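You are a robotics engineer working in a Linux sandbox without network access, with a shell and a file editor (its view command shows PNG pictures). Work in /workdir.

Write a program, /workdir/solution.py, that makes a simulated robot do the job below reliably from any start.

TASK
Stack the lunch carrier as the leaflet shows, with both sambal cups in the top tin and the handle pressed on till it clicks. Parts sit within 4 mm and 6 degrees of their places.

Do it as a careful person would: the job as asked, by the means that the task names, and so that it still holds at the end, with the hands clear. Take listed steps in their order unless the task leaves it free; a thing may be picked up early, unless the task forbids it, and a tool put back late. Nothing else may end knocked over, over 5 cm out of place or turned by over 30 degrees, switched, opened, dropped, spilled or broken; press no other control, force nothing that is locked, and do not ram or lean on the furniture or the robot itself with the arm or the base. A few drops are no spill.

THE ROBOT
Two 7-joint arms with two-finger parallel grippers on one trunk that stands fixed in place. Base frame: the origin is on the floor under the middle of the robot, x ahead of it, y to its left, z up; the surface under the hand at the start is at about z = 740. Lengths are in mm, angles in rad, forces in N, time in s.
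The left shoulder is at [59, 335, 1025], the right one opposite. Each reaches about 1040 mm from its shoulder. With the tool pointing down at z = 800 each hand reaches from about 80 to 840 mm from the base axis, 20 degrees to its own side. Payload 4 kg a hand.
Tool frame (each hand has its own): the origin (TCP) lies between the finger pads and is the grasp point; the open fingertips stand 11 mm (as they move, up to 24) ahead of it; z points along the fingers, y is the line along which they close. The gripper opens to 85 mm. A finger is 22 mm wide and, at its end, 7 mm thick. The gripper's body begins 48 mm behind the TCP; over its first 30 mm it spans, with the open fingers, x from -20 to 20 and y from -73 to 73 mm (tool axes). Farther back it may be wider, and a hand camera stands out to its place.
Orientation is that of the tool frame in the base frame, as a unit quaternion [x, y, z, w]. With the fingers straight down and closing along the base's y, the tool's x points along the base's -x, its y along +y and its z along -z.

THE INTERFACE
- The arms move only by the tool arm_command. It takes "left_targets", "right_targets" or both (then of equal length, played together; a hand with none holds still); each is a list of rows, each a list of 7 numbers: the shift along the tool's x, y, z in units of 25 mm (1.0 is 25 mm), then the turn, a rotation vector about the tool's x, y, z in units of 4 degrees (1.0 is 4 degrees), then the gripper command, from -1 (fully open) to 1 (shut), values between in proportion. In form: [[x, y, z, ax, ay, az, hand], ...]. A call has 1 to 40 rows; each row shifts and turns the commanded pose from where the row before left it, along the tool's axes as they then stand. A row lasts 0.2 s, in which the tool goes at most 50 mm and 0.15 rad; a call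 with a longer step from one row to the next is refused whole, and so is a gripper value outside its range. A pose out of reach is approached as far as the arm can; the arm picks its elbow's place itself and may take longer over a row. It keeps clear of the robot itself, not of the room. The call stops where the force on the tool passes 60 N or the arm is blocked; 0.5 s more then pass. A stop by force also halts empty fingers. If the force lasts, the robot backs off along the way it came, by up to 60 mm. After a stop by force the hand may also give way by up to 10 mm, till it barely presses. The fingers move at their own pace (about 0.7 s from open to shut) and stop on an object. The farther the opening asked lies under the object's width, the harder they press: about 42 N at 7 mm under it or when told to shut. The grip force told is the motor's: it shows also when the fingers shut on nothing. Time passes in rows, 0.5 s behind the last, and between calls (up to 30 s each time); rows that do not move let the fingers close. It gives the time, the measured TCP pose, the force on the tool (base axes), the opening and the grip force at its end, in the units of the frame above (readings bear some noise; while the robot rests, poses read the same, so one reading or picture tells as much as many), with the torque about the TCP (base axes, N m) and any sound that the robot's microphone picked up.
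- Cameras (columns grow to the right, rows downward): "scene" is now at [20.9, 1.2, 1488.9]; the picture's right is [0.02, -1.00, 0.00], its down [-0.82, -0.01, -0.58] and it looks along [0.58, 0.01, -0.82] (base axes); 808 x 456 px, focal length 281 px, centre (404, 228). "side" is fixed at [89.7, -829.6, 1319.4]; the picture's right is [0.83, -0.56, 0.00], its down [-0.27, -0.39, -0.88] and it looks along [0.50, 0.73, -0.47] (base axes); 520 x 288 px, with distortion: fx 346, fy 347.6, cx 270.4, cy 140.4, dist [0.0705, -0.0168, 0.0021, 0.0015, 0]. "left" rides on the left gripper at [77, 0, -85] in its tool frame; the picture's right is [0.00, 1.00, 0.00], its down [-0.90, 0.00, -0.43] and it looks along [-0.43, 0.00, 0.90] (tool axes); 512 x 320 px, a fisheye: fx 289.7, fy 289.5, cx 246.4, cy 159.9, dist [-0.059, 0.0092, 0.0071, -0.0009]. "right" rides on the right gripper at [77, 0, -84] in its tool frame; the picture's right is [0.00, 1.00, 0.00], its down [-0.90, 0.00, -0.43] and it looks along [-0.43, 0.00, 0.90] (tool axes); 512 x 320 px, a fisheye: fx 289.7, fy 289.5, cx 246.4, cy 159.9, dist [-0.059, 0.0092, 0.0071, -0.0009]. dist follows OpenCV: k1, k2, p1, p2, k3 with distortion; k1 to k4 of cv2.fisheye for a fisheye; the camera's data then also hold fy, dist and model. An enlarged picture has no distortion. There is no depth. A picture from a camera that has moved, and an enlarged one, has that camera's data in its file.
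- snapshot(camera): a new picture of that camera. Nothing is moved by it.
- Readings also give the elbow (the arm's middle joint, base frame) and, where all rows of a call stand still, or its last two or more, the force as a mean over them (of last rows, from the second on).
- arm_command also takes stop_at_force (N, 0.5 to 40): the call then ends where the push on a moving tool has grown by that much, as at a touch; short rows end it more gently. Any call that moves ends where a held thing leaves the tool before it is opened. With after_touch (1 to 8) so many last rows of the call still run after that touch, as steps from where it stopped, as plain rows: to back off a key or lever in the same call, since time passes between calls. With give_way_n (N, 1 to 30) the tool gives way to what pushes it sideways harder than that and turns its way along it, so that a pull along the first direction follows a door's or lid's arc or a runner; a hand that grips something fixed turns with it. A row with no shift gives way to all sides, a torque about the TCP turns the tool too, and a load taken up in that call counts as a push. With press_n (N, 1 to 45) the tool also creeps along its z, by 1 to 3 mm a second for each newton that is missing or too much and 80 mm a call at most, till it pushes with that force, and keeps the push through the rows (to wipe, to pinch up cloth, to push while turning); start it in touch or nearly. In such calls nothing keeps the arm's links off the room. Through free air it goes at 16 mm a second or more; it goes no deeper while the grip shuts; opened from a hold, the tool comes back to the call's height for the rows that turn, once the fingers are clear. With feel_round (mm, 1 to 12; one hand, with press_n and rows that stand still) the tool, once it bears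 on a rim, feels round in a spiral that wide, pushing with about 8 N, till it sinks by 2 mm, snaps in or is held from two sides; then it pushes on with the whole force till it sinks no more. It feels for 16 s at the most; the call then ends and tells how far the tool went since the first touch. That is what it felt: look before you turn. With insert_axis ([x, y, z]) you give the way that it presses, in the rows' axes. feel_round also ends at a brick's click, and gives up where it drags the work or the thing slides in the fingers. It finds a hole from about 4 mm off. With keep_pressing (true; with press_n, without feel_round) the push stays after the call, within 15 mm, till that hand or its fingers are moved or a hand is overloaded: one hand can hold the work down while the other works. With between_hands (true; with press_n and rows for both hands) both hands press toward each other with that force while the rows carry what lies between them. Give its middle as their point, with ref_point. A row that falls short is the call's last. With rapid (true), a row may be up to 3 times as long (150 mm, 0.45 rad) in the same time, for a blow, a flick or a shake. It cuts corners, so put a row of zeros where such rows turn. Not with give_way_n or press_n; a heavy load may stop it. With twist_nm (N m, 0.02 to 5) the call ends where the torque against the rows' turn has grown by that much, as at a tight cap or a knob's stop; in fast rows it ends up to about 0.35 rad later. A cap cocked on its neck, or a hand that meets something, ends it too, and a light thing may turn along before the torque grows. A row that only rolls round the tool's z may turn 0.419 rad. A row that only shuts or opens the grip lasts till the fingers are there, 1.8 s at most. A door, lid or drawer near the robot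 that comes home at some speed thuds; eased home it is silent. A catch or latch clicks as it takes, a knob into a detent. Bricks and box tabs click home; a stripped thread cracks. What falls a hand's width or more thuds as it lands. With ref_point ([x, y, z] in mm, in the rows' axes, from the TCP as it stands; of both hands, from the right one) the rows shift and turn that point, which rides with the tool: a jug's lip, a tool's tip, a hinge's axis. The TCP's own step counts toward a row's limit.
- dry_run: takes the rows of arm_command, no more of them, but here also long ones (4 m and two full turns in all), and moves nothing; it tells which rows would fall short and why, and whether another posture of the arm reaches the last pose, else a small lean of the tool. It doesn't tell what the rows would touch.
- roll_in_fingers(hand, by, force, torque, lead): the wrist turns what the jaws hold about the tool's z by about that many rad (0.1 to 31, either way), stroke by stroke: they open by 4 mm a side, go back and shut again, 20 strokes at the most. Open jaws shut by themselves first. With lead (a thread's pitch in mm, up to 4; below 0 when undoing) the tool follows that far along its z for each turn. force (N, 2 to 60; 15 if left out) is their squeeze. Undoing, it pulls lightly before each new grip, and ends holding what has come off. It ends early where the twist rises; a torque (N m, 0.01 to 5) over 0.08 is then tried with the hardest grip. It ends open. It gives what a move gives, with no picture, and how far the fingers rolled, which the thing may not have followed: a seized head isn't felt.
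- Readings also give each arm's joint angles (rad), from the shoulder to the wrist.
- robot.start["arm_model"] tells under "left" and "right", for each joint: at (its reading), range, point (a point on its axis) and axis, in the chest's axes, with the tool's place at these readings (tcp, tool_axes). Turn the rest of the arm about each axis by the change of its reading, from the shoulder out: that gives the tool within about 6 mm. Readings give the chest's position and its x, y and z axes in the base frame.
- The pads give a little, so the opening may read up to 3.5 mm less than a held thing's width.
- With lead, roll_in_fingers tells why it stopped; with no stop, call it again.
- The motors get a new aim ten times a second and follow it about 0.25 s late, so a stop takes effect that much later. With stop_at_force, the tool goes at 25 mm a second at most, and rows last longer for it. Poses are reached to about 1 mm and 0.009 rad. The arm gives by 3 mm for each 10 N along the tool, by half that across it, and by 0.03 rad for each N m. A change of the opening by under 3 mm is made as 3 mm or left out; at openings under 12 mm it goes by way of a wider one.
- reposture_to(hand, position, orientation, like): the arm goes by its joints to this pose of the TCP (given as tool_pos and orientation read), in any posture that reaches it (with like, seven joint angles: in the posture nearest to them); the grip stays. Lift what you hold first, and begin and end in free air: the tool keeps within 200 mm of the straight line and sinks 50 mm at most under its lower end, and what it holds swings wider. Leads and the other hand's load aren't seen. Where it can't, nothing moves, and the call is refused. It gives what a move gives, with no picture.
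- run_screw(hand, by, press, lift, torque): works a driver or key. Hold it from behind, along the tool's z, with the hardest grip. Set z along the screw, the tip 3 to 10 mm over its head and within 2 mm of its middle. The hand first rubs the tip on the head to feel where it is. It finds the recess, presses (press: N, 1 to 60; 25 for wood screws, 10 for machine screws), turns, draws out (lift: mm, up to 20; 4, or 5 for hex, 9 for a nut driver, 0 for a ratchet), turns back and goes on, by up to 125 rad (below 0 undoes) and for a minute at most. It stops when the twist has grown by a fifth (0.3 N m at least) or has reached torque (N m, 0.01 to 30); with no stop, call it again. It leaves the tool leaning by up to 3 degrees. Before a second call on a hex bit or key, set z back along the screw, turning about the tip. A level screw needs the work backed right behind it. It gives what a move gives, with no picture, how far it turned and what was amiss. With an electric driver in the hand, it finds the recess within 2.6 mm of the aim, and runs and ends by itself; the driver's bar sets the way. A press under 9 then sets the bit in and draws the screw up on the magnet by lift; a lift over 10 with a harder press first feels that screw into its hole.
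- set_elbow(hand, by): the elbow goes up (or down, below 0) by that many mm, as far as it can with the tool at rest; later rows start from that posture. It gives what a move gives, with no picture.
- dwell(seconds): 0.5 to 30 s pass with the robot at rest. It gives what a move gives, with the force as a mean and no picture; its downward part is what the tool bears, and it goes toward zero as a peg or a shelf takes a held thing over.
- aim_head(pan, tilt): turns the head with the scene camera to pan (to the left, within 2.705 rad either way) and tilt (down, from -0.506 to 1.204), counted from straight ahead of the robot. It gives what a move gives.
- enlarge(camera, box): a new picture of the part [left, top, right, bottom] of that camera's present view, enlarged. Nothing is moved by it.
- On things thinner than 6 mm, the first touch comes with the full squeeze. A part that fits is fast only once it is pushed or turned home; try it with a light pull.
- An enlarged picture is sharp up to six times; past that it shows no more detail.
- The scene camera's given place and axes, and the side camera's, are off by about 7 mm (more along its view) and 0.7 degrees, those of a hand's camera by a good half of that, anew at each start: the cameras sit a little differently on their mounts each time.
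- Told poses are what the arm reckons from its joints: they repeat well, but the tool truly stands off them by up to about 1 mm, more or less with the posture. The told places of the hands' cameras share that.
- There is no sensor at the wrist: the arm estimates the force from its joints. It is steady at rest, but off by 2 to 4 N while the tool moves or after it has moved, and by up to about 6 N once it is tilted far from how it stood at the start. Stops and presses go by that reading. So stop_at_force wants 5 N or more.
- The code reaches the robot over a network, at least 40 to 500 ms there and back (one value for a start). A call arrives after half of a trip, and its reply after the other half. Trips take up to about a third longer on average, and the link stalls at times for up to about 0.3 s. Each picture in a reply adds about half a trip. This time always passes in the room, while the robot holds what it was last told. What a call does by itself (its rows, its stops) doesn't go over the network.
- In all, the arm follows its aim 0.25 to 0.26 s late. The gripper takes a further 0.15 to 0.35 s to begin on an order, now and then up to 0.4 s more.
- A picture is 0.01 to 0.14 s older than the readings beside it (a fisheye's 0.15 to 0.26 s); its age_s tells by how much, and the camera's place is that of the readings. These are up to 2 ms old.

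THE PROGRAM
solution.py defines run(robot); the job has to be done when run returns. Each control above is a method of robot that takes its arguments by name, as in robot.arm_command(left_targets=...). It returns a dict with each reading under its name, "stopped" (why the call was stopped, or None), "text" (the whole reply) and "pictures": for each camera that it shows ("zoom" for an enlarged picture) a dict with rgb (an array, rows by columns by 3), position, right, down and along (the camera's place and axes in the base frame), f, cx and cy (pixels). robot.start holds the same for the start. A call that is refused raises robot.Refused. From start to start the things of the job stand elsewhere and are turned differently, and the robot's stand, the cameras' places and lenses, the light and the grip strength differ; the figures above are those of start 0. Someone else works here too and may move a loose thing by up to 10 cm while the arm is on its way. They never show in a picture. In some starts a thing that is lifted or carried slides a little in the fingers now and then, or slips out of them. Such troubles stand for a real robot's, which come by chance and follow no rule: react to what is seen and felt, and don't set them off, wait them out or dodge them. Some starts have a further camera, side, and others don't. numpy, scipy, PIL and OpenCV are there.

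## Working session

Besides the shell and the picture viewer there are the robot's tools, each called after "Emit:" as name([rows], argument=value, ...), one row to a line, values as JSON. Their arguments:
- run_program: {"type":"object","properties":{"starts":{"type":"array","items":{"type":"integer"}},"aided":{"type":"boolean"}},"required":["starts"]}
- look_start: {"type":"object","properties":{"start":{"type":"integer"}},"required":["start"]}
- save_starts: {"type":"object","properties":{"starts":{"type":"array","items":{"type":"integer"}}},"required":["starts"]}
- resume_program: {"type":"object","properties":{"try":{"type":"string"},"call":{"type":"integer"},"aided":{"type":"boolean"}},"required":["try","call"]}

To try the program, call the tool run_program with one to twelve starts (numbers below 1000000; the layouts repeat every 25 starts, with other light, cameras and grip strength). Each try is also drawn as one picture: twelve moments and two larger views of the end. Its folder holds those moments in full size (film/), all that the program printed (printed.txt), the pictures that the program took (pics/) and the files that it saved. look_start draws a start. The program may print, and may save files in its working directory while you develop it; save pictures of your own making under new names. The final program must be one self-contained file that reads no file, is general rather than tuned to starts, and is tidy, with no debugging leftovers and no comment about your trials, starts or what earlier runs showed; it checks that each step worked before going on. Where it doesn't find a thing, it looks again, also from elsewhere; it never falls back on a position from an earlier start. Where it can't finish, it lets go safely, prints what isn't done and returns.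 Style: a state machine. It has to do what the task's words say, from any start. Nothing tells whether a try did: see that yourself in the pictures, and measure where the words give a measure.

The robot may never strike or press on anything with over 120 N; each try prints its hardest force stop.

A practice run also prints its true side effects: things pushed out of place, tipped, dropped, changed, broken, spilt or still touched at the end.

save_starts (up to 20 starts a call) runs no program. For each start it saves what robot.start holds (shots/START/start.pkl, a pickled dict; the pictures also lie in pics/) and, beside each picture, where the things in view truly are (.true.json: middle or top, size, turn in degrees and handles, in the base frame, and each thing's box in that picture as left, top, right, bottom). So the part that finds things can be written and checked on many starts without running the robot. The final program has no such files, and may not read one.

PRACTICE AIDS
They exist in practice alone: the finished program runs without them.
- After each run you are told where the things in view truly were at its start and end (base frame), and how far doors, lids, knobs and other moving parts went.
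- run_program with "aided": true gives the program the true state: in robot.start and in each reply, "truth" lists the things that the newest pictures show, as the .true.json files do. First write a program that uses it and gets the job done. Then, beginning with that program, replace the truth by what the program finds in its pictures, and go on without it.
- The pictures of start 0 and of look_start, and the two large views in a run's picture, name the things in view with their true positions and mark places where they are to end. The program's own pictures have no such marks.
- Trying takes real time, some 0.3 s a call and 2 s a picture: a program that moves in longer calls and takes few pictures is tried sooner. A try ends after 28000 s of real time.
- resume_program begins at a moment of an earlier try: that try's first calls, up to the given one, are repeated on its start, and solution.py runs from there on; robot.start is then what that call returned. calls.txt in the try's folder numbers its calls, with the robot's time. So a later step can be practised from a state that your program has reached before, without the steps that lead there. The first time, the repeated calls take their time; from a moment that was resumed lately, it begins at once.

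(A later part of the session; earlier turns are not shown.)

```bash
cd /workdir; cat dev/p2_vision.py; cat dev/x1.py
```

```text
# ---------------------------------------------------------------- shapes of the parts
# An edge set has one row for each point on an edge: its position, then the edge's direction.

def circle(radius, z, count):
    points = ring(radius, z, count)
    return np.c_[points, -points[:, 1] / radius, points[:, 0] / radius, np.zeros(count)]


def polyline(points, step):
    rows = []
    for a, b in itertools.pairwise(np.array(points, float)):
        length = np.linalg.norm(b - a)
        count = max(1, round(length / step))
        t = (np.arange(count)[:, None] + 0.5) / count
        rows.append(np.c_[a + t * (b - a), np.tile((b - a) / length, (count, 1))])
    return np.vstack(rows)


def rectangle(x0, x1, y, z, step):
    return polyline([(x0, -y, z), (x1, -y, z), (x1, y, z), (x0, y, z), (x0, -y, z)], step)


def block(x0, x1, y, z0, z1, step):
    return np.vstack([rectangle(x0, x1, y, z0, step), rectangle(x0, x1, y, z1, step),
                      *(polyline([(*p, z0), (*p, z1)], step) for p in itertools.product((x0, x1), (-y, y)))])


def rod(a, b, radius, eye, step):
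    """The two outlines of a round rod as seen from the eye."""
    a, b = np.array(a, float), np.array(b, float)
    aside = np.cross(b - a, eye - a)
    aside *= radius / np.linalg.norm(aside)
    return np.vstack([polyline([a + s, b + s], step) for s in (aside, -aside)])


def both_ends(edges):
    return np.vstack([edges, edges * (-1, 1, 1, -1, 1, 1)])


def edges_of(shape, eye):
    if shape == "rim":
        return np.vstack([circle(TIN_R, 0, 72), circle(TIN_INNER, 0, 72)])
    if shape == "lugs":
        outside = [(TIN_R + 1, -10), (LUG_END, -10), (LUG_END, 10), (TIN_R + 1, 10)]
        return both_ends(np.vstack([polyline([(*p, LUG_TOP) for p in outside], 2),
                                    polyline([(*p, LUG_BOTTOM) for p in outside], 5),
                                    rectangle(POST_X - 2.7, POST_X + 2.7, 7.2, LUG_TOP, 2)]))
    if shape == "base":
        return np.vstack([circle(BASE_R, BASE_TOP, 72), circle(BASE_R - 5, BASE_TOP, 48)])
    if shape == "posts":
        return both_ends(np.vstack([polyline([(POST_X + x, y, 10), (POST_X + x, y, POST_TOP - 9)], 7)
                                    for x, y in itertools.product((-1.5, 1.5), (-6, 6))]))
    if shape == "tips":
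        tapers = [polyline([(POST_X + x, 2 * y, POST_TOP), (POST_X + x, 6 * y, POST_TOP - 9),
                            (POST_X + x, 6 * y, POST_TOP - 30)], 2)
                  for x, y in itertools.product((-1.5, 1.5), (-1, 1))]
        return both_ends(np.vstack([rectangle(POST_X - 1.5, POST_X + 1.5, 2, POST_TOP, 0.6), *tapers]))
    if shape == "cup":
        return np.vstack([circle(CUP_R, -0.5, 48), circle(CUP_R, -4, 32), circle(CUP_R - 2, -CUP_H, 20),
                          rod((0, 0, -5), (0, 0, -CUP_H), CUP_R - 1.5, eye, 4)])
    if shape == "lid":
        return np.vstack([circle(LID_R, -0.5, 96), circle(KNOB_R, KNOB_H - 1, 20),
                          rod((0, 0, 3), (0, 0, KNOB_H - 2), KNOB_R, eye, 4)])
    wires = [rod((s * 45, 0, -9), (s * 49.5, 0, BAR_UNDER + 5), 2, eye, 4) for s in (1, -1)]
    return np.vstack([block(-LUG_END, LUG_END, 10, BAR_UNDER, BAR_UNDER + 3, 5), *wires,
                      both_ends(block(LUG_END - 11, LUG_END, 10, SOCKET_END, BAR_UNDER, 2.5)),
                      rod((3 - GRIP_HALF, 0, 0), (GRIP_HALF - 3, 0, 0), GRIP_R, eye, 3)])


SHAPES = {"tin": ("rim", "lugs"), "frame": ("base", "posts", "tips"), "cup": ("cup",), "lid": ("lid",),
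          "handle": ("handle",)}


def inside(kind, points):
    """Which points lie inside a part or, where kind is an opening in mm, inside the gripper."""
    x, y, z = np.abs(points[..., 0]), np.abs(points[..., 1]), points[..., 2]
    r = np.hypot(x, y)

    def within(value, low, high):
        return (value > low + 0.2) & (value < high - 0.2)

    if kind == "tin":
        slot = (np.abs(x - POST_X) < 2.9) & (y < 7.4)
        return (within(z, -TIN_H, 0) & (r < TIN_R - 0.5) & ((r > TIN_INNER + 0.3) | (z < -22))
                | within(z, LUG_BOTTOM, LUG_TOP) & within(x, TIN_INNER, LUG_END) & (y < 9.8) & ~slot)
    if kind == "frame":
        half = np.minimum(6, 2 + (POST_TOP - z) * 4 / 9)
        return within(x, POST_X - 1.5, POST_X + 1.5) & (y < half - 0.2) & within(z, 0, POST_TOP)
    if kind == "cup":
        return within(z, -CUP_H, -0.5) & (r < np.where(z > -4, CUP_R - 0.3, CUP_R - 2.3))
    if kind == "lid":
        return within(z, -LID_H, -0.5) & (r < LID_R - 0.3) | within(z, -1, KNOB_H - 1) & (r < KNOB_R - 0.4)
    if kind == "handle":
        bottom = np.where(x > LUG_END - 10.8, SOCKET_END, BAR_UNDER)
        return ((x < LUG_END - 0.2) & (y < 9.8) & within(z, bottom, BAR_UNDER + 3)
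                | (x < GRIP_HALF) & (np.hypot(y, z) < GRIP_R - 0.5))
    back = tip_ahead(kind) - z
    return ((x < 13) & within(back, -2, 40) & within(y, kind / 2 - 1.5, kind / 2 + 16)
            | (x < 22) & within(back, 33, 130) & (y < np.minimum(75, kind / 2 + back - 12)))


# ---------------------------------------------------------------- pictures

def camera_pose(picture):
    T = np.eye(4)
    T[:3] = np.c_[picture["right"], picture["down"], picture["along"], picture["position"]]
    return T


class View:
    """An undistorted picture, its edges, and the solids that may hide things in it."""

    def __init__(self, picture, correction=np.eye(4), solids=()):
        self.told = camera_pose(picture)
        self.camera = self.told @ correction
        self.solids = list(solids)
        self.focal, self.centre = picture["f"], np.array([picture["cx"], picture["cy"]]) - 0.5
        self.colour = cv2.GaussianBlur(np.log(picture["rgb"].astype(np.float32) + 15), (0, 0), 0.9)
        self.size = np.array(self.colour.shape[1::-1])
        slope = (cv2.Sobel(self.colour, cv2.CV_32F, 1, 0) + 1j * cv2.Sobel(self.colour, cv2.CV_32F, 0, 1)) / 8
        # Squaring doubles the angle, so an edge counts whichever of its sides is the brighter.
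        doubled = (slope ** 2).mean(axis=2)
        self.strong = max(0.045, 3.5 * np.sqrt(np.median(np.abs(doubled))))
        self.edges = {0: (doubled / (np.abs(doubled) + self.strong ** 2)).astype(np.complex64)}

    def project(self, points, camera=None):
        camera = self.camera if camera is None else camera
        local = (points - camera[:3, 3]) @ camera[:3, :3]
        return local[..., :2] / np.maximum(local[..., 2:], 1) * self.focal + self.centre

    def shows(self, pixels, border=3):
        return np.all((pixels >= border) & (pixels < self.size - border - 1), axis=-1)

    def scale(self, point):
        """Pixels to the mm at a point."""
        return self.focal / max(30.0, (point - self.camera[:3, 3]) @ self.camera[:3, 2])

    def visible(self, points, solids):
        ray = self.camera[:3, 3] - points
        length = np.linalg.norm(ray, axis=1, keepdims=True)
        steps = np.minimum(np.r_[np.arange(0.6, 20, 0.8), np.arange(20, 330, 2.5)], length - 15)
        marched = points[:, None] + steps[..., None] * (ray / length)[:, None]
        seen = self.shows(self.project(points))
        for kind, T in self.solids + solids:
            seen &= ~inside(kind, apply(inverse(T), marched)).any(axis=1)
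        return seen

    def blurred(self, pixels):
        level = max(0, round(2 * np.log2(max(pixels, 0.1) / 0.7)))
        if level not in self.edges:
            pair = cv2.GaussianBlur(self.edges[0].view(np.float32).reshape(*self.size[::-1], 2), (0, 0),
                                    0.7 * 2 ** (level / 2))
            self.edges[level] = pair.view(np.complex64)[..., 0] * np.float32(2 ** (level / 4))
        return self.edges[level]

    def score(self, candidates, edges, blur):
        """For each candidate pose, how well the edge set lies on the picture's edges."""
        local = (inverse(self.camera) @ candidates).astype(np.float32)
        edges = edges.astype(np.float32)
        at = local[:, :3, :3] @ edges[:, :3].T + local[:, :3, 3:]
        along = local[:, :3, :3] @ edges[:, 3:].T
        depth = np.maximum(at[:, 2], 1)
        u, v = at[:, 0] / depth, at[:, 1] / depth
        normal = (along[:, 1] - v * along[:, 2]) - 1j * (along[:, 0] - u * along[:, 2])
        u = np.rint(u * self.focal + self.centre[0]).astype(int)
        v = np.rint(v * self.focal + self.centre[1]).astype(int)
        shown = (u >= 0) & (u < self.size[0]) & (v >= 0) & (v < self.size[1])
        field = self.blurred(blur * self.focal / float(np.median(depth[:, 0])))[v * shown, u * shown]
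        return ((field * np.conj(normal) ** 2).real / (np.abs(normal) ** 2 + 1e-6) * shown).sum(axis=1)

    def match(self, T, edges, reach):
        """For each edge point, the picture's edge next to it: its place, normal and strength."""
        points = apply(T, edges[:, :3])
        pixels = self.project(points)
        along = self.project(points + edges[:, 3:] @ T[:3, :3].T) - pixels
        along /= np.linalg.norm(along, axis=1, keepdims=True) + 1e-9
        normal = along[:, ::-1] * (-1, 1)
        half = max(2.0, reach * self.scale(points.mean(axis=0)))
        offsets = np.arange(-np.ceil(half) - 1.5, np.ceil(half) + 1.6, 0.5)
        grid = (pixels[:, None, None] + offsets[:, None, None] * normal[:, None, None]
                + np.array([-1.5, 0, 1.5])[:, None] * along[:, None, None])
        profile = np.stack([map_coordinates(self.colour[..., c], [grid[..., 1], grid[..., 0]], order=1,
                                            mode="nearest").mean(axis=2) for c in range(3)])
        slope = np.sqrt(((profile[..., 2:] - profile[..., :-2]) ** 2).mean(axis=0))
        before, middle, after, offsets = slope[:, :-2], slope[:, 1:-1], slope[:, 2:], offsets[2:-2]
        strength = middle ** 2 / (middle ** 2 + self.strong ** 2) * (middle >= before) * (middle > after)
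        pick = np.arange(len(edges)), np.argmax(strength * np.exp(-(offsets / half) ** 2), axis=1)
        finer = (after - before)[pick] / np.maximum((2 * middle - before - after)[pick], 1e-6) / 4
        shift = offsets[pick[1]] + np.clip(finer, -0.25, 0.25)
        return pixels + shift[:, None] * normal, normal, strength[pick]

    def paint(self, points):
        """The median log colour at those of the points that the picture shows."""
        pixels = self.project(points)
        pixels = np.rint(pixels[self.shows(pixels)]).astype(int)
        return np.median(self.colour[pixels[:, 1], pixels[:, 0]], axis=0) if len(pixels) else np.full(3, np.nan)


Fit = namedtuple("Fit", "pose support matches")


def sightings(views, kind, T, shapes=None):
    """For each view, the edges of a part that it should show."""
    result = []
    for view in views:
        eye = apply(inverse(T), view.camera[:3, 3])
        edges = np.vstack([edges_of(shape, eye) if isinstance(shape, str) else shape
                           for shape in shapes or SHAPES[kind]])
        edges = edges[view.visible(apply(T, edges[:, :3]), [(kind, T)])]
        if len(edges) >= 8:
            result.append((view, edges))
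    return result


def search(seen, T, spread, count=2500):
    """The pose near T that fits best, by ever finer random trials; spread is as for pose()."""
    random = np.random.default_rng(0)
    spread = np.array(spread, float)
    size = max(np.linalg.norm(edges[:, :3], axis=1).mean() for _, edges in seen)
    blur = max(spread[:3].max(), np.radians(spread[3:].max()) * min(size, 70)) / 6
    trials = np.vstack([np.zeros(6), random.uniform(-1, 1, (count, 6)) * spread])
    jitter = spread / 4
    while True:
        score = sum(view.score(T @ poses(trials), edges[::1 + len(edges) // 300], blur) for view, edges in seen)
        best = trials[np.argsort(-score)[:30]]
        if blur < 0.3:
            return T @ pose(*best[0])
        trials = np.vstack([best, np.repeat(best, 20, axis=0) + random.normal(size=(600, 6)) * jitter])
        trials = np.clip(trials, -1.3 * spread, 1.3 * spread)
        blur, jitter = blur * 0.65, jitter * 0.6


def misfit(matches, T, correction=None):
    """The weighted distances, in pixels, of the model's edges from those matched to them."""
    return np.concatenate([
        ((view.project(apply(T, points), None if correction is None else view.told @ correction) - found)
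         * normal).sum(axis=1) * strength for view, points, found, normal, strength in matches])


def polish(seen, T, spread):
    """Settles the pose on the nearest edges; support is the share of edge points that found one."""
    free = np.array(spread) > 0
    slack = np.array(spread, float)[free]

    def moved(x):
        step = np.zeros(6)
        step[free] = x
        return T @ pose(*step)

    x = np.zeros(free.sum())
    for reach in (1.0, 0.7, 0.5):
        matches = [(view, edges[:, :3], *view.match(moved(x), edges, reach)) for view, edges in seen]
        x = least_squares(lambda x: np.r_[misfit(matches, moved(x)), 2 * x / slack], x,
                          loss="cauchy", f_scale=0.8, max_nfev=8).x
    strength = np.concatenate([match[4] for match in matches])
    close = np.abs(misfit(matches, moved(x))) < strength * np.concatenate(
        [np.full(len(edges), max(1.2, 0.4 * view.scale(apply(T, edges[0, :3])))) for view, edges in seen])
    return Fit(moved(x), float(np.mean(close & (strength > 0.3))), matches)


def fit(views, kind, T, spread, shapes=None, count=2500):
    """Finds a part within spread of T."""
    seen = sightings(views, kind, T, shapes)
    if seen:
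        T = search(seen, T, spread, count)
        seen = sightings(views, kind, T, shapes)
    return polish(seen, T, spread) if seen else Fit(T, 0.0, [])

import pickle
LOG=[]
def truth_pose(t):
    n=t['name']; x,y,z=t['centre']
    if 'handle' in n:
        T=resting('handle',x,y,t['yaw']); T[:2,3]+=24*T[:2,2]; return 'handle',T
    n=[k for k in TINS+('cup','lid','frame','leaflet') if k in n][0]
    if n=='leaflet': return n,None
    T=resting(n,x,y,t['yaw'])
    T[2,3]=t['foot_top_z'][0]+T[2,3]-TABLE
    return n,T
def camT(c):
    T=np.eye(4); T[:3,:3]=np.c_[c['right'],c['down'],c['along']]; T[:3,3]=c['position']; return T
def zoom(link,h,pts,tag):
    c=link.robot.start['pictures'][h.side]
    v=apply(inverse(h.pose@h.cam),pts); rr=np.hypot(v[:,0],v[:,1]); th=np.arctan2(rr,v[:,2])
    k=c['dist']; r=th*(1+k[0]*th**2+k[1]*th**4+k[2]*th**6+k[3]*th**8)
    u=v[:,:2]/rr[:,None]*r[:,None]*[c['f'],c['fy']]+[c['cx'],c['cy']]
    box=np.clip(np.r_[u.min(0),u.max(0)],0,[512,320,512,320])
    r=link.call('enlarge',camera=h.side,box=[float(b) for b in box])
    LOG.append(dict(tag=tag,side=h.side,pic=r['pictures']['zoom'],tool=h.pose,truth=r.get('truth'),width=h.width))
    pickle.dump(LOG,open('log.pkl','wb'))
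    return r
def show(r,*names):
    for t in r['truth']:
        if any(n in t['name'] for n in names): print('    T',t['name'],t['centre'],t['yaw'],t['tilt'],t['foot_top_z'])
def st(h,tag): print('  ',tag,vector(h.pose).round(1).tolist(),'F',h.reading('contact_force'),'w',h.width,float(h.reading('grip_force')),h.link.state['stopped'],[l for l in h.link.state['text'].split('\n') if 'sound' in l or 'hear' in l or 'click' in l])
def goto(w,h,T,body,wo=None,speed=42):
    r=w.route(h,h.joints,h.pose,T,body,wo); h.travel(r[0],speed)
def run(robot):
    link=Link(robot); hands=[Hand(link,'left'),Hand(link,'right')]
    for h in hands: h.cam=inverse(h.pose)@camT(robot.start['pictures'][h.side])
    w=World(); c=0
    for t in robot.start['truth']:
        n,T=truth_pose(t)
        if n=='cup': c+=1; n=f'cup {c}'
        if n=='frame': w.frame=T
        elif T is not None: w.loose[n]=T
    w.table=Delaunay([T[:2,3] for T in w.loose.values()])
    for h in hands: goto(w,h,h.home,gripper_outline(85))
    last=None
    for n in ORDER:
        kind=kind_of(n)
        p=w.plan(hands,n,w.loose[n],w.ends(n)); h=p.hand; g=p.grasp
        if last is not None and last is not h: goto(w,last,last.home,gripper_outline(30))
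        last=h
        print(n,h.side,p.cost,link.state['time'])
        pick=w.loose[n]@pose(heading=p.turn)@g.tool
        h.opening=g.opening
        goto(w,h,look_pose(n,w.loose[n],pick),gripper_outline(g.opening))
        R=40 if kind=='cup' else 90
        r=zoom(link,h,apply(w.loose[n],ring(R,0)),n+' look'); show(r,n.split()[0])
        h.move(raised(pick,40)); t=h.feel(pick,8); st(h,f'at pick {t}')
        h.grip(g.squeeze); st(h,'shut')
        h.move(raised(pick,40)); st(h,'lifted')
        held=inverse(g.tool)
        r=zoom(link,h,apply(h.pose@held,ring(R,0)),n+' held'); show(r,n.split()[0]); print('    exp',vector(h.pose@held).round(1))
        over=w.hover(n,p.end)@g.tool
        goto(w,h,over,w.carried(n,g),n,30); st(h,'hover'); h.move(over); st(h,'hover2'); print('    want',vector(over).round(1))
        posts=apply(w.frame,[(POST_X,0,POST_TOP),(-POST_X,0,POST_TOP)]); near=posts[np.argmax(apply(inverse(h.pose),posts)[:,0])]
        r=zoom(link,h,np.vstack([apply(h.pose@held,ring(R,0)),near-[0,0,200],near]),n+' hover'); show(r,n.split()[0],'frame')
        if kind in('tin','handle'): zoom(link,h,near+corners((-18,18),(-18,18),(-20,40)),n+' near')
        end=p.end@g.tool
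        if kind=='tin':
            t=h.feel(raised(over,-36),6); st(h,f'threaded {t}')
            r=zoom(link,h,near+corners((-18,18),(-18,18),(-40,20)),n+' threaded'); show(r,n,'frame')
            if t: return
        t=h.feel(raised(end,-6),7); st(h,f'seated {t}'); print('    want',vector(end).round(1))
        if kind=='handle':
            r=zoom(link,h,near+corners((-18,18),(-18,18),(-20,40)),n+' seated'); show(r,n,'frame')
            t=h.feel(raised(end,-12),40,2); st(h,f'pressed {t}'); print(link.state['text'])
            r=zoom(link,h,near+corners((-18,18),(-18,18),(-20,40)),n+' pressed'); show(r,n,'frame')
        h.grip({'tin':18,'cup':50,'lid':45,'handle':32}[kind])
        w.stacked.append(n); del w.loose[n]
        if kind=='handle': h.move(h.pose@pose(z=-70))
        else: h.move(raised(over,15),35)
        r=zoom(link,h,apply(w.frame,np.vstack([ring(80,p.end[2,3]-TABLE),ring(75,POST_TOP)])),n+' after'); show(r,n.split()[0],'frame')
        for t in r['truth']:
            if 'frame' in t['name']: w.frame=truth_pose(t)[1]
    goto(w,last,last.home,gripper_outline(30))
```

```bash
cd /workdir; cat dev/tplan.py dev/tv.py dev/tv1.py dev/showlog.py dev/mont.py; ls runs/009_start21 runs/008_start25; cat runs/009_start21/printed.txt | head -150
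```

```text
import pickle,json,time,sys
exec(open('dev/p0_head.py').read()+open('dev/p1_motion.py').read())
class FR:
    def __init__(s,d): s.start=d
def truth_pose(t):
    n=t['name']; x,y,z=t['centre']
    if 'handle' in n:
        a=np.radians(t['yaw']); T=resting('handle',x,y,t['yaw']); T[:2,3]+=24*T[:2,2]; return 'handle',T
    n=[k for k in TINS+('cup','lid','frame') if k in n][0]
    return n,resting(n,x,y,t['yaw'])
def setup(s,rng=None):
    d=pickle.load(open(f'shots/{s}/start.pkl','rb')); link=Link(FR(d)); hands=[Hand(link,'left'),Hand(link,'right')]
    w=World(); c=0
    for t in json.load(open(f'shots/{s}/pics/000_scene.true.json'))['things']:
        if 'leaflet' in t['name']: continue
        if rng: t['yaw']=rng.uniform(-180,180)
        n,T=truth_pose(t)
        if n=='cup': c+=1; n=f'cup {c}'
        if n=='frame': w.frame=T
        else: w.loose[n]=T
    w.table=Delaunay([T[:2,3] for T in w.loose.values()])
    return link,hands,w
def put(link,h,q,T):
    link.state[h.side+'_joint angles']=q; link.state[h.side+'_tool_pos']=T[:3,3]; link.state[h.side+'_orientation']=Rotation.from_matrix(T[:3,:3]).as_quat()
def goto(link,w,h,T,body,wo=None):
    r=w.route(h,h.joints,h.pose,T,body,wo)
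    if r is None: print('NO ROUTE',vector(h.pose).round(),vector(T).round(),h.joints.round(2)); return False
    put(link,h,r[1],T); return True
def straight(link,h,T):
    r=h.chain.follow(h.joints,line(h.pose,T))
    if r is None: print('NO LINE'); return
    put(link,h,r[0],T)
if __name__=='__main__':
  rng=np.random.default_rng(int(sys.argv[1])) if len(sys.argv)>1 else None
  for s in range(25):
    link,hands,w=setup(s,rng); out=f'{s}:'; t0=time.time()
    for h in hands: goto(link,w,h,h.home,gripper_outline(85))
    for n in ORDER:
        for k in range(2):
            p=w.plan(hands,n,w.loose[n],w.ends(n)) or w.relay(hands,n,w.loose[n])
            if p is None: out+=f' {n}=FAIL'; break
            h=p.hand; pick=w.loose[n]@pose(heading=p.turn)@p.grasp.tool
            goto(link,w,h,look_pose(n,w.loose[n],pick),gripper_outline(p.grasp.opening)); straight(link,h,pick)
            over=(raised(p.end,40) if p.relay else w.hover(n,p.end))@p.grasp.tool
            goto(link,w,h,over,w.carried(n,p.grasp),n); straight(link,h,p.end@p.grasp.tool); straight(link,h,over)
            out+=f" {n[:3]}{'>' if p.relay else '='}{h.side[0]}{vector(pick)[4]:.0f}/{p.cost:.1f}"
            if p.relay: w.loose[n]=p.end
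            else: w.stacked.append(n); del w.loose[n]
            goto(link,w,h,h.home,gripper_outline(30))
            if not p.relay: break
    print(out,f'{time.time()-t0:.0f}s',flush=True)
import pickle,json,time,sys,re
exec(open('dev/p0_head.py').read()+open('dev/p1_motion.py').read()+open('dev/p2_vision.py').read())
np.set_printoptions(suppress=True,linewidth=160)
def truth_pose(t):
    n=t['name']; x,y,z=t['centre']
    if 'handle' in n:
        if t['tilt']>45: T=resting('handle',x,y,t['yaw']); T[2,3]=z-1.2
        else: T=pose(x,y,z,t['yaw'])
        T[:2,3]+=24*T[:2,2]
        if t['tilt']<=45: T[2,3]+=24
        return 'handle',T
    n=[k for k in TINS+('cup','lid','frame','leaflet') if k in n][0]
    if n=='leaflet': return n,None
    T=resting(n,x,y,t['yaw']); T[2,3]+=(t['foot_top_z'][0]+t['foot_top_z'][1])/2-TABLE-{'frame':123.5,'cup':13.5,'lid':16}.get(n,23)
    return n,T
def draw(view,rgb,fits,tag='',s=1):
    im=cv2.resize(rgb[...,::-1],None,fx=s,fy=s,interpolation=cv2.INTER_CUBIC).copy()
    for f in fits:
        for v,pts,found,nrm,st in f.matches:
            if v is not view: continue
            uv=v.project(apply(f.pose,pts)); d=np.abs(((uv-found)*nrm).sum(1))
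            for p,k,e in zip(uv,st,d): cv2.circle(im,tuple(np.rint(((p+0.5)*s-0.5)*16).astype(int)),14,(0,255,0) if k>0.3 and e<1.5 else (0,0,255),-1,shift=4)
    cv2.putText(im,tag,(3,14),0,0.5,(0,255,255)); return im
def grid(ims,cols,out='view/a.png'):
    H=max(i.shape[0] for i in ims);W=max(i.shape[1] for i in ims)
    ims=[np.pad(i,((0,H-i.shape[0]),(0,W-i.shape[1]),(0,0))) for i in ims]
    while len(ims)%cols: ims.append(0*ims[0])
    cv2.imwrite(out,np.vstack([np.hstack(ims[i:i+cols]) for i in range(0,len(ims),cols)]))
def near_truth(e,n,P):
    c=[truth_pose(t) for t in e['truth']]; c=[T for k,T in c if k==n.split()[0]]
    return min(c,key=lambda T:np.linalg.norm(T[:3,3]-P))
exec(open('dev/tv.py').read())
L=pickle.load(open('runs/009_start21/log.pkl','rb')); ims={}
for e in L:
    n,what=e['tag'].rsplit(' ',1); k=kind_of(n)
    if what not in('look','near','hover','after'): continue
    v=View(e['pic'],solids=[(e['width'],e['tool'])]); T=near_truth(e,n,e['tool'][:3,3]); t0=time.time()
    sp=[8,8,5,8 if k in('tin','handle') else 0,3,3]
    f=fit([v],k,T,sp); fs=[f]
    out=f"{e['tag']:13} {e['side'][0]} f{v.focal:5.0f} g{v.strong:.3f} sup {f.support:.2f} d_tool {(e['tool'][:3,:3].T@(f.pose[:3,3]-T[:3,3])).round(1)} ang {wrap(vector(inverse(T)@f.pose)[3:]).round(1)}"
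    if what!='look' and k in('tin','handle'):
        v.solids.append((k,f.pose)); F=near_truth(e,'frame',T[:3,3])
        g=fit([v],'frame',F,[8,8,3,2,0,0],('tips','posts') if n!='green' or what=='after' else None); fs.append(g)
        out+=f" | {g.support:.2f} {(e['tool'][:3,:3].T@(g.pose[:3,3]-F[:3,3])).round(1)} {wrap(vector(inverse(F)@g.pose)[3]).round(1)}"
    print(out,f'{time.time()-t0:.1f}s'); ims[e['tag']]=draw(v,e['pic']['rgb'],fs,e['tag'])
grid([ims[k] for k in ('cream look','cream near','blue near','cup 1 look','lid look','handle near')],3)
import pickle,sys,re,cv2,numpy as np
L=pickle.load(open(sys.argv[1]+'/log.pkl','rb')); pat=sys.argv[2]; cols=int(sys.argv[3]); sz=int(sys.argv[4])
ims=[]
for e in L:
    if re.search(pat,e['tag']):
        im=cv2.resize(e['pic']['rgb'][...,::-1],(sz,sz),interpolation=cv2.INTER_AREA).copy(); cv2.putText(im,e['tag'],(3,14),0,0.5,(0,255,255)); ims.append(im)
while len(ims)%cols: ims.append(0*ims[0])
cv2.imwrite('view/a.png',np.vstack([np.hstack(ims[i:i+cols]) for i in range(0,len(ims),cols)]))
import sys
from PIL import Image
def mont(files,out='view/a.png',cols=3,scale=1):
    ims=[Image.open(f).convert('RGB') for f in files]
    if scale!=1: ims=[m.resize((int(m.size[0]*scale),int(m.size[1]*scale)),Image.LANCZOS) for m in ims]
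    W=max(m.size[0] for m in ims);H=max(m.size[1] for m in ims)
    cols=min(cols,len(ims))
    o=Image.new('RGB',(W*cols,H*((len(ims)+cols-1)//cols)))
    for i,m in enumerate(ims): o.paste(m,((i%cols)*W,(i//cols)*H))
    o.save(out)
if __name__=='__main__':
    mont(sys.argv[3:],cols=int(sys.argv[1]),scale=float(sys.argv[2]))
runs/008_start25:
calls.txt
film
film.png
log.pkl
pics
printed.txt
solution.py

runs/009_start21:
calls.txt
film
film.png
log.pkl
pics
printed.txt
solution.py
green right 0.01385764466774674 8.1
    T green lunch tin [649.0, -101.0, 763.0] 81.0 0 [740.0, 786.0]
   at pick False [590.7, -94.5, 792.3, 84.0, 0.1, 179.8] F [1.2 0.2 0.9] w 26.4 0.1 None []
   shut [590.6, -94.5, 792.3, 83.9, 0.1, 179.8] F [1.1 0.2 0.8] w 4.1 30.5 None []
   lifted [591.6, -95.1, 832.3, 84.0, -0.3, 180.3] F [ 0.8  0.  -4.3] w 4.1 30.7 None []
    T green lunch tin [649.0, -101.0, 802.0] 81.0 1 [777.0, 826.0]
    exp [ 6.494e+02 -1.011e+02  8.260e+02  8.100e+01 -3.000e-01  4.000e-01]
   hover [404.4, -1.4, 1026.0, 91.1, 0.3, 180.0] F [ 0.3 -1.2 -2.8] w 4.1 31.0 None []
   hover2 [405.1, -0.9, 1027.2, 91.1, -0.2, 179.8] F [ 0.3 -0.4 -3.5] w 4.1 30.8 None []
    want [ 4.048e+02 -1.000e+00  1.027e+03  9.100e+01  0.000e+00  1.800e+02]
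    T lunch carrier frame [463.0, 0.0, 863.0] 88.0 0 [740.0, 987.0]
    T green lunch tin [463.0, 1.0, 998.0] 89.0 1 [974.0, 1021.0]
   threaded False [405.2, -0.6, 990.3, 91.0, -0.1, 180.1] F [ 0.3 -0.4 -3.1] w 4.1 30.7 None []
    T lunch carrier frame [463.0, -1.0, 863.0] 88.0 0 [740.0, 987.0]
    T green lunch tin [463.0, 1.0, 960.0] 88.0 1 [936.0, 984.0]
   seated True [405.2, -0.6, 796.5, 91.0, -0.1, 179.9] F [-0.1  0.2 -0.9] w 4.1 31.3 stopped in row 4 (right hand): the force on the tool changed by as much as was asked; the commanded pose now lies on the row's line, as far along as the tool got []
    want [404.8  -1.  795.   91.    0.  180. ]
    T lunch carrier frame [463.0, 0.0, 863.0] 88.0 0 [740.0, 987.0]
    T green lunch tin [464.0, 1.0, 767.0] 88.0 0 [744.0, 790.0]
yellow left 0.0981949418892531 53.6
    T yellow lunch tin [444.0, 402.0, 763.0] 131.0 0 [740.0, 786.0]
   at pick False [397.5, 366.1, 791.4, -52.0, -0.1, 180.1] F [ 0.1 -1.1 -0.5] w 25.7 0.2 None []
   shut [397.6, 365.7, 791.8, -52.1, -0.4, 179.9] F [ 1.3 -1.3 -1.4] w 4.1 30.1 None []
   lifted [398.4, 366.0, 832.1, -52.1, -0.0, 179.6] F [ 0.5  0.2 -4.5] w 4.1 30.5 None []
    T yellow lunch tin [444.0, 401.0, 803.0] 132.0 1 [778.0, 827.0]
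    exp [444.3 401.8 825.7 -49.1  -0.  359.6]
   hover [406.2, 4.0, 1024.7, -94.8, 0.6, 180.1] F [ 1.5 -0.7 -2.8] w 4.1 30.5 None []
   hover2 [404.8, 5.6, 1027.6, -95.1, -0.2, 179.8] F [ 1.1 -0.9 -3.1] w 4.1 30.6 None []
    want [ 405.     5.1 1027.   -95.     0.   180. ]
    T lunch carrier frame [463.0, 0.0, 863.0] 88.0 0 [740.0, 987.0]
    T yellow lunch tin [462.0, 0.0, 998.0] 88.0 1 [974.0, 1022.0]
   threaded False [405.0, 4.9, 991.0, -95.3, -0.1, 179.9] F [ 0.7 -1.  -1.7] w 4.1 30.9 None []
    T lunch carrier frame [463.0, 0.0, 863.0] 88.0 0 [740.0, 987.0]
    T yellow lunch tin [462.0, -1.0, 962.0] 88.0 1 [938.0, 986.0]
   seated True [405.6, 4.7, 838.1, -94.6, -0.1, 180.4] F [ 1.4 -0.6 -1.5] w 4.1 30.5 stopped in row 35 (left hand): the force on the tool changed by as much as was asked; the commanded pose now lies on the row's line, as far along as the tool got []
    want [405.    5.1 838.  -95.    0.  180. ]
    T lunch carrier frame [463.0, 0.0, 863.0] 88.0 0 [740.0, 987.0]
    T yellow lunch tin [463.0, -1.0, 809.0] 89.0 0 [786.0, 832.0]
blue right 0.005962442616923624 95.0
    T blue lunch tin [458.0, -233.0, 763.0] -87.0 0 [740.0, 786.0]
   at pick False [400.7, -239.2, 791.8, 96.2, 0.1, 179.8] F [0.1 0.6 0.6] w 26.0 0.2 None []
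   shut [400.6, -239.3, 791.8, 96.1, 0.0, 179.8] F [0.3 0.6 0.7] w 4.1 30.5 None []
   lifted [400.5, -239.2, 832.7, 96.2, 0.1, 180.2] F [-0.2 -0.2 -3.2] w 4.1 30.8 None []
    T blue lunch tin [458.0, -233.0, 803.0] -87.0 1 [779.0, 827.0]
    exp [ 4.583e+02 -2.330e+02  8.264e+02  9.320e+01  1.000e-01  2.000e-01]
   hover [403.9, -0.5, 1026.5, 91.1, -0.2, 179.7] F [-0.2  0.6 -2.1] w 4.1 30.8 None []
   hover2 [404.6, -0.3, 1025.7, 90.6, 0.2, 180.1] F [-0.1  0.6 -2.5] w 4.1 30.8 None []
    want [ 4.048e+02 -1.000e+00  1.027e+03  9.100e+01  0.000e+00  1.800e+02]
    T lunch carrier frame [463.0, 0.0, 863.0] 88.0 0 [740.0, 987.0]
    T blue lunch tin [463.0, 0.0, 996.0] -92.0 1 [972.0, 1021.0]
   threaded False [405.1, -1.6, 991.9, 91.2, 0.0, 179.8] F [ 1.   0.1 -2.4] w 4.1 30.5 None []
    T lunch carrier frame [463.0, 0.0, 863.0] 88.0 0 [740.0, 987.0]
    T blue lunch tin [463.0, 0.0, 963.0] -92.0 1 [939.0, 986.0]
   seated False [404.8, -1.7, 876.3, 91.6, 0.0, 179.8] F [-0.7 -1.3  1.7] w 3.2 30.1 None []
    want [404.8  -1.  881.   91.    0.  180. ]
    T lunch carrier frame [463.0, 0.0, 863.0] 87.0 0 [740.0, 987.0]
    T blue lunch tin [463.0, 1.0, 851.0] -94.0 0 [828.0, 874.0]
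pink left 0.40044616379472237 133.6
    T pink lunch tin [774.0, 319.0, 763.0] 82.0 0 [740.0, 786.0]
   at pick False [716.1, 323.8, 791.9, 85.1, -0.3, 180.2] F [ 0.8 -1.4 -0.1] w 26.0 0.1 None []
   shut [716.0, 323.8, 792.3, 84.9, -0.3, 180.2] F [ 0.8 -1.6  0.1] w 4.1 30.4 None []
   lifted [715.4, 324.4, 832.6, 85.1, -0.2, 180.0] F [ 1.1 -1.2 -3.3] w 4.1 30.9 None []
    T pink lunch tin [773.0, 320.0, 802.0] 82.0 1 [778.0, 826.0]
    exp [ 7.734e+02  3.194e+02  8.266e+02  8.210e+01 -2.000e-01  0.000e+00]
   hover [403.3, 1.3, 1026.0, 89.6, 0.1, 179.9] F [ 1.9 -2.3 -2.6] w 4.1 30.4 None []
   hover2 [404.3, 0.5, 1027.7, 90.2, 0.1, 179.9] F [ 2.1 -1.9 -2.9] w 4.1 30.9 None []
    want [ 404.8    0.  1027.    90.     0.   180. ]
    T lunch carrier frame [463.0, 0.0, 863.0] 87.0 0 [740.0, 987.0]
    T pink lunch tin [463.0, 1.0, 998.0] 87.0 1 [974.0, 1022.0]
   threaded False [405.4, -0.0, 991.3, 90.0, 0.2, 180.0] F [-0.9 -0.1 -1.9] w 4.1 30.8 None []
    T lunch carrier frame [463.0, 0.0, 863.0] 87.0 0 [740.0, 987.0]
    T pink lunch tin [463.0, 0.0, 961.0] 87.0 1 [937.0, 986.0]
   seated True [404.8, -0.2, 928.9, 90.5, 0.5, 179.5] F [ 1.  -0.5  1. ] w 3.2 29.9 stopped in row 17 (left hand): the force on the tool changed by as much as was asked; the commanded pose now lies on the row's line, as far along as the tool got []
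    want [404.8   0.  924.   90.    0.  180. ]
    T lunch carrier frame [463.0, 1.0, 863.0] 86.0 0 [740.0, 987.0]
    T pink lunch tin [463.0, 2.0, 893.0] 85.0 0 [870.0, 916.0]
cream left 0.1011111111111111 168.4
    T cream lunch tin [431.0, 192.0, 763.0] -146.0 0 [740.0, 786.0]
   at pick False [418.9, 249.3, 791.9, 12.2, -0.2, 180.3] F [ 0.8 -0.6  0.2] w 26.0 0.2 None []
   shut [418.8, 249.3, 792.3, 11.6, -0.1, 180.2] F [ 0.4 -1.1  0.9] w 3.6 30.5 None []
   lifted [418.5, 248.6, 832.2, 12.2, 0.0, 180.0] F [ 1.6 -1.3 -1. ] w 3.6 29.8 None []
    T cream lunch tin [431.0, 192.0, 803.0] -145.0 0 [780.0, 826.0]
    exp [430.8 191.7 826.2  34.2   0.    0. ]
   hover [410.7, 26.4, 1026.2, 63.9, 0.1, 179.9] F [ 0.5 -1.1 -2. ] w 3.6 30.3 None []
   hover2 [410.5, 26.2, 1027.3, 64.3, 0.1, 180.1] F [ 0.7 -1.  -1.5] w 3.6 30.1 None []
    want [ 410.7   26.5 1027.    64.     0.   180. ]
    T lunch carrier frame [463.0, 1.0, 863.0] 86.0 0 [740.0, 987.0]
    T cream lunch tin [463.0, 1.0, 998.0] -93.0 0 [974.0, 1021.0]
   threaded False [411.1, 26.9, 990.8, 63.9, -0.1, 179.9] F [-0.2 -1.   0.7] w 3.6 30.5 None []
    T lunch carrier frame [463.0, 1.0, 863.0] 86.0 0 [740.0, 987.0]
    T cream lunch tin [463.0, 1.0, 961.0] -93.0 0 [938.0, 985.0]
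   seated False [411.2, 26.6, 964.2, 63.9, -0.1, 179.8] F [ 0.2 -0.1  5.1] w 3.6 30.0 None []
    want [410.7  26.5 967.   64.    0.  180. ]
    T lunch carrier frame [463.0, 1.0, 863.0] 86.0 0 [740.0, 987.0]
    T cream lunch tin [463.0, 1.0, 935.0] -93.0 0 [912.0, 958.0]
cup 1 right 0.011560883568804015 206.3
    T sambal cup [614.0, -347.0, 753.0] 96.0 0 [740.0, 767.0]
    T sambal cup [615.0, -439.0, 753.0] 100.0 0 [740.0, 767.0]
   at pick False [614.9, -347.6, 775.2, 96.2, 0.4, 180.1] F [-0.1 -0.7  0.4] w 70.0 0.1 None []
   shut [614.8, -347.6, 775.5, 96.2, 0.4, 180.1] F [-0.1 -0.7  0.9] w 42.8 6.6 None []
   lifted [613.8, -347.4, 816.2, 96.2, -0.2, 180.0] F [ 0.6 -0.5 -1.5] w 42.8 6.6 None []
    T sambal cup [614.0, -347.0, 794.0] 96.0 0 [780.0, 808.0]
    T sambal cup [615.0, -439.0, 753.0] 100.0 0 [740.0, 767.0]
    exp [ 6.138e+02 -3.474e+02  8.072e+02  9.620e+01 -2.000e-01  3.600e+02]
   hover [467.4, 31.1, 1010.5, 85.5, -0.3, 180.2] F [ 0.1  0.3 -0.2] w 42.8 6.3 None []
   hover2 [465.5, 29.1, 1009.3, 86.1, 0.2, 180.2] F [ 0.7  0.7 -0.3] w 42.8 6.7 None []
    want [ 465.    29.9 1010.    86.     0.   180. ]
    T lunch carrier frame [463.0, 1.0, 863.0] 86.0 0 [740.0, 987.0]
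    T sambal cup [466.0, 29.0, 988.0] 86.0 0 [974.0, 1001.0]
    T sambal cup [615.0, -439.0, 753.0] 100.0 0 [740.0, 767.0]
   seated True [465.2, 30.0, 954.1, 86.0, 0.2, 179.7] F [ 1.3 -0.1  0.1] w 42.8 6.5 stopped in row 16 (right hand): the force on the tool changed by as much as was asked; the commanded pose now lies on the row's line, as far along as the tool got []
    want [465.   29.9 954.   86.    0.  180. ]
    T lunch carrier frame [463.0, 1.0, 863.0] 86.0 0 [740.0, 987.0]
    T sambal cup [466.0, 31.0, 932.0] 85.0 0 [919.0, 946.0]
    T sambal cup [615.0, -439.0, 753.0] 100.0 0 [740.0, 767.0]
cup 2 right 0.023271335353641974 232.8
    T sambal cup [466.0, 31.0, 932.0] 85.0 0 [919.0, 946.0]
    T sambal cup [615.0, -439.0, 753.0] 100.0 0 [740.0, 767.0]
   at pick False [614.8, -439.5, 775.1, 100.0, -0.1, 180.2] F [1.  1.5 0.1] w 70.0 0.1 None []
   shut [615.1, -439.6, 775.8, 100.0, -0.1, 180.2] F [0.8 1.6 0.9] w 42.8 6.5 None []
   lifted [614.8, -438.6, 816.4, 100.0, 0.0, 179.7] F [ 1.1 -0.6 -2.1] w 42.8 6.4 None []
    T sambal cup [466.0, 31.0, 932.0] 85.0 0 [919.0, 946.0]
    T sambal cup [615.0, -438.0, 794.0] 100.0 0 [780.0, 808.0]
    exp [ 614.9 -438.6  807.4  100.     0.   359.7]
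   hover [460.2, -28.1, 1009.0, 86.2, -0.1, 180.1] F [ 0.  -1.5  0.1] w 42.8 6.6 None []
   hover2 [461.4, -28.6, 1010.0, 86.2, -0.2, 180.1] F [-0.6 -1.5  0. ] w 42.8 6.5 None []
    want [ 461.   -27.9 1010.    86.     0.   180. ]
    T lunch carrier frame [463.0, 1.0, 863.0] 86.0 0 [740.0, 987.0]
    T sambal cup [466.0, 31.0, 932.0] 85.0 0 [919.0, 946.0]
    T sambal cup [462.0, -28.0, 988.0] 86.0 0 [974.0, 1001.0]
   seated True [461.4, -28.6, 954.4, 85.9, 0.2, 180.1] F [1.  0.9 0.1] w 42.8 6.4 stopped in row 16 (right hand): the force on the tool changed by as much as was asked; the commanded pose now lies on the row's line, as far along as the tool got []
    want [461.  -27.9 954.   86.    0.  180. ]
    T lunch carrier frame [463.0, 1.0, 863.0] 86.0 0 [740.0, 987.0]
    T sambal cup [466.0, 31.0, 932.0] 85.0 0 [919.0, 946.0]
    T sambal cup [462.0, -28.0, 932.0] 86.0 0 [919.0, 946.0]
lid right 0.2832587696119129 261.2
    T lunch carrier lid [439.0, -465.0, 756.0] -84.0 0 [740.0, 772.0]
   at pick False [438.6, -464.8, 778.4, -83.9, -0.2, 179.9] F [-0.1  1.  -0.1] w 55.3 0.1 None []
   shut [438.7, -465.2, 778.4, -83.8, -0.0, 180.3] F [0.3 1.  0. ] w 21.9 34.1 None []
   lifted [439.2, -465.1, 817.7, -84.4, 0.1, 179.8] F [ 0.1  0.  -0.8] w 21.9 33.2 None []
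    T lunch carrier lid [439.0, -464.0, 795.0] -84.0 1 [779.0, 812.0]
    exp [ 4.391e+02 -4.651e+02  7.877e+02 -8.440e+01  1.000e-01  3.598e+02]
   hover [460.1, 2.3, 1035.3, 86.3, -0.0, 179.8] F [ 0.8 -0.6 -0.6] w 21.9 33.6 None []
   hover2 [463.2, 0.9, 1037.5, 86.2, -0.0, 179.8] F [ 0.   0.3 -0.9] w 21.9 33.2 None []
    want [4.630e+02 1.000e+00 1.037e+03 8.600e+01 0.000e+00 1.800e+02]
    T lunch carrier frame [463.0, 1.0, 863.0] 86.0 0 [740.0, 987.0]
    T lunch carrier lid [463.0, 0.0, 1015.0] 86.0 0 [998.0, 1031.0]
   seated False [463.1, 0.8, 990.5, 85.9, 0.1, 180.1] F [-0.3 -1.1  4.1] w 21.9 33.3 None []
    want [463.   1. 994.  86.   0. 180.]
    T lunch carrier frame [463.0, 1.0, 863.0] 86.0 0 [740.0, 987.0]
```

View /workdir/start0/pics/000_scene.png

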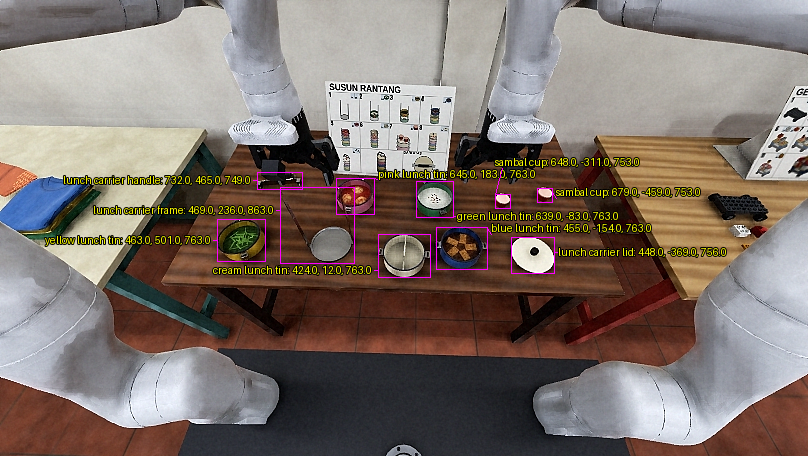

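```bash
cd /workdir; cat runs/008_start25/solution.py; cat > dev/s1.py <<'E'
import pickle,cv2,numpy as np
ims=[]
for s in (25,26,27):
    L=pickle.load(open(f'runs/008_start{s}/log.pkl','rb'))
    for tag,r,last in L:
        p=r['pictures']; 
        if s==25: print(tag,{k:(v['rgb'].shape,round(v['f'])) for k,v in p.items()})
    ims.append(np.hstack([r['pictures']['zoom']['rgb'][...,::-1] for tag,r,last in L if tag=='half']))
cv2.imwrite('view/a.png',np.vstack(ims))
E
python3 dev/s1.py
```

```text
import numpy as np, pickle, time
from scipy.spatial.transform import Rotation as Rot
def Rz(a): return Rot.from_euler('z',a,degrees=True).as_matrix()
def Ry(a): return Rot.from_euler('y',a,degrees=True).as_matrix()
def Rx(a): return Rot.from_euler('x',a,degrees=True).as_matrix()
DOWN=np.diag([-1.,1,-1])
CAMR=np.array([[0,-0.902,-0.431],[1,0,0],[0,-0.431,0.902]])
CAMP=np.array([77,0,-85.])
class Bot:
    def __init__(s,robot):
        s.r=robot; s.last=robot.start; s.grip={'left':-1,'right':-1}; s.log=[]
        s.cmd={h:s.pose(h) for h in ('left','right')}
    def pose(s,h):
        return np.array(s.last[h+'_tool_pos'],float), Rot.from_quat(s.last[h+'_orientation']).as_matrix()
    def rows(s,h,p,R,step=40,ang=0.13,grip=None,start=None):
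        p0,R0=start or s.pose(h)
        rv=Rot.from_matrix(R0.T@R).as_rotvec()
        n=max(1,int(np.ceil(max(np.linalg.norm(p-p0)/step,np.linalg.norm(rv)/ang))))
        g=s.grip[h] if grip is None else grip
        out=[];Rk=R0
        for k in range(n):
            out.append(list(Rk.T@(p-p0)/n/25)+list(np.degrees(rv)/n/4)+[g])
            Rk=Rk@Rot.from_rotvec(rv/n).as_matrix()
        return out
    def go(s,h,p,R=None,step=40,grip=None,**kw):
        if R is None: R=s.pose(h)[1]
        p=np.array(p,float)
        rows=s.rows(h,p,R,step,grip=grip)
        if grip is not None: s.grip[h]=grip
        for i in range(0,len(rows),40):
            s.last=s.r.arm_command(**{h+'_targets':rows[i:i+40]},**kw)
        q,Q=s.pose(h)
        print(h,'go',np.round(p,1),'err',np.round(q-p,1),round(np.degrees(Rot.from_matrix(Q.T@R).magnitude()),2),'F',s.last[h+'_contact_force'],'w',s.last[h+'_grip_width'],'j',s.last[h+'_joint angles'],s.last['stopped'],list(s.last.get('pictures',{})))
        return s.last
    def setgrip(s,h,w):
        g=float(np.clip(1-2*w/85,-1,1)); s.grip[h]=g
        s.last=s.r.arm_command(**{h+'_targets':[[0,0,0,0,0,0,g]]})
        print(h,'grip',w,s.last[h+'_grip_width'],s.last[h+'_grip_force'],s.last[h+'_contact_force'])
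    def view(s,h,target,R,dist,off=(0,0)):
        d=R@CAMR@np.array([off[0],off[1],1.]); d/=np.linalg.norm(d)
        return s.go(h,np.array(target)-d*dist-R@CAMP,R)
    def keep(s,tag,r):
        s.log.append((tag,r,s.last)); pickle.dump(s.log,open('log.pkl','wb'))
    def zoom(s,cam,box,tag=''):
        r=s.r.enlarge(camera=cam,box=[float(b) for b in box]); s.keep(tag,r); return r
    def snap(s,cam,tag=''):
        r=s.r.snapshot(camera=cam); s.keep(tag,r); return r
    def zoom_at(s,h,P,half,tag=''):
        p,R=s.pose(h); v=(R@CAMR).T@(np.array(P)-p-R@CAMP)
        th=np.arctan2(np.hypot(v[0],v[1]),v[2]); r=289.7*th*(1-0.059*th**2)
        u=np.array([246.4,159.9])+r*v[:2]/max(1e-9,np.hypot(v[0],v[1]))
        u=np.clip(u,[half,half],[512-half,320-half])
        return s.zoom(h,[u[0]-half,u[1]-half,u[0]+half,u[1]+half],tag)
def truth(r,name):
    return [t for t in r['truth'] if name in t['name']] if isinstance(r['truth'],list) else r['truth']
def run(robot):
    b=Bot(robot)
    l=b.rows('left',np.array([330,520,1130.]),Rz(75)@DOWN,40); r=b.rows('right',np.array([330,-520,1130.]),Rz(-75)@DOWN,40)
    n=max(len(l),len(r)); z=[[0,0,0,0,0,0,-1]]
    b.last=robot.arm_command(left_targets=l+z*(n-len(l)),right_targets=r+z*(n-len(r)))
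    print(b.last['left_joint angles'],b.last['right_joint angles'])
    robot.aim_head(pan=0,tilt=0.9)
    r=b.snap('scene','wide'); c=r['pictures']['scene']
    def px(P):
        v=np.array(P)-c['position']; return np.array([v@c['right'],v@c['down']])/(v@c['along'])*c['f']+[c['cx'],c['cy']]
    for sg in (1,-1):
        U=np.array([px([x,y*sg,z]) for x in (270,1000) for y in (-130,720) for z in (740,790)])
        b.zoom('scene',np.r_[U.min(0),U.max(0)],'half')
    U=np.array([px([x,y,z]) for x,z in ((800,740),(1000,1020)) for y in (-330,330)])
    b.zoom('scene',np.r_[U.min(0),U.max(0)],'leaflet')
    T=r['truth']
    F=[t for t in T if 'frame' in t['name']][0]['centre']
    U=np.array([px([F[0]+x,F[1]+y,z]) for x in (-80,80) for y in (-80,80) for z in (740,1000)])
    b.zoom('scene',np.r_[U.min(0),U.max(0)],'frame')
wide {'scene': ((456, 808, 3), 310)}
half {'zoom': ((456, 808, 3), 669)}
half {'zoom': ((456, 808, 3), 668)}
leaflet {'zoom': ((456, 808, 3), 1197)}
frame {'zoom': ((456, 808, 3), 1233)}
```

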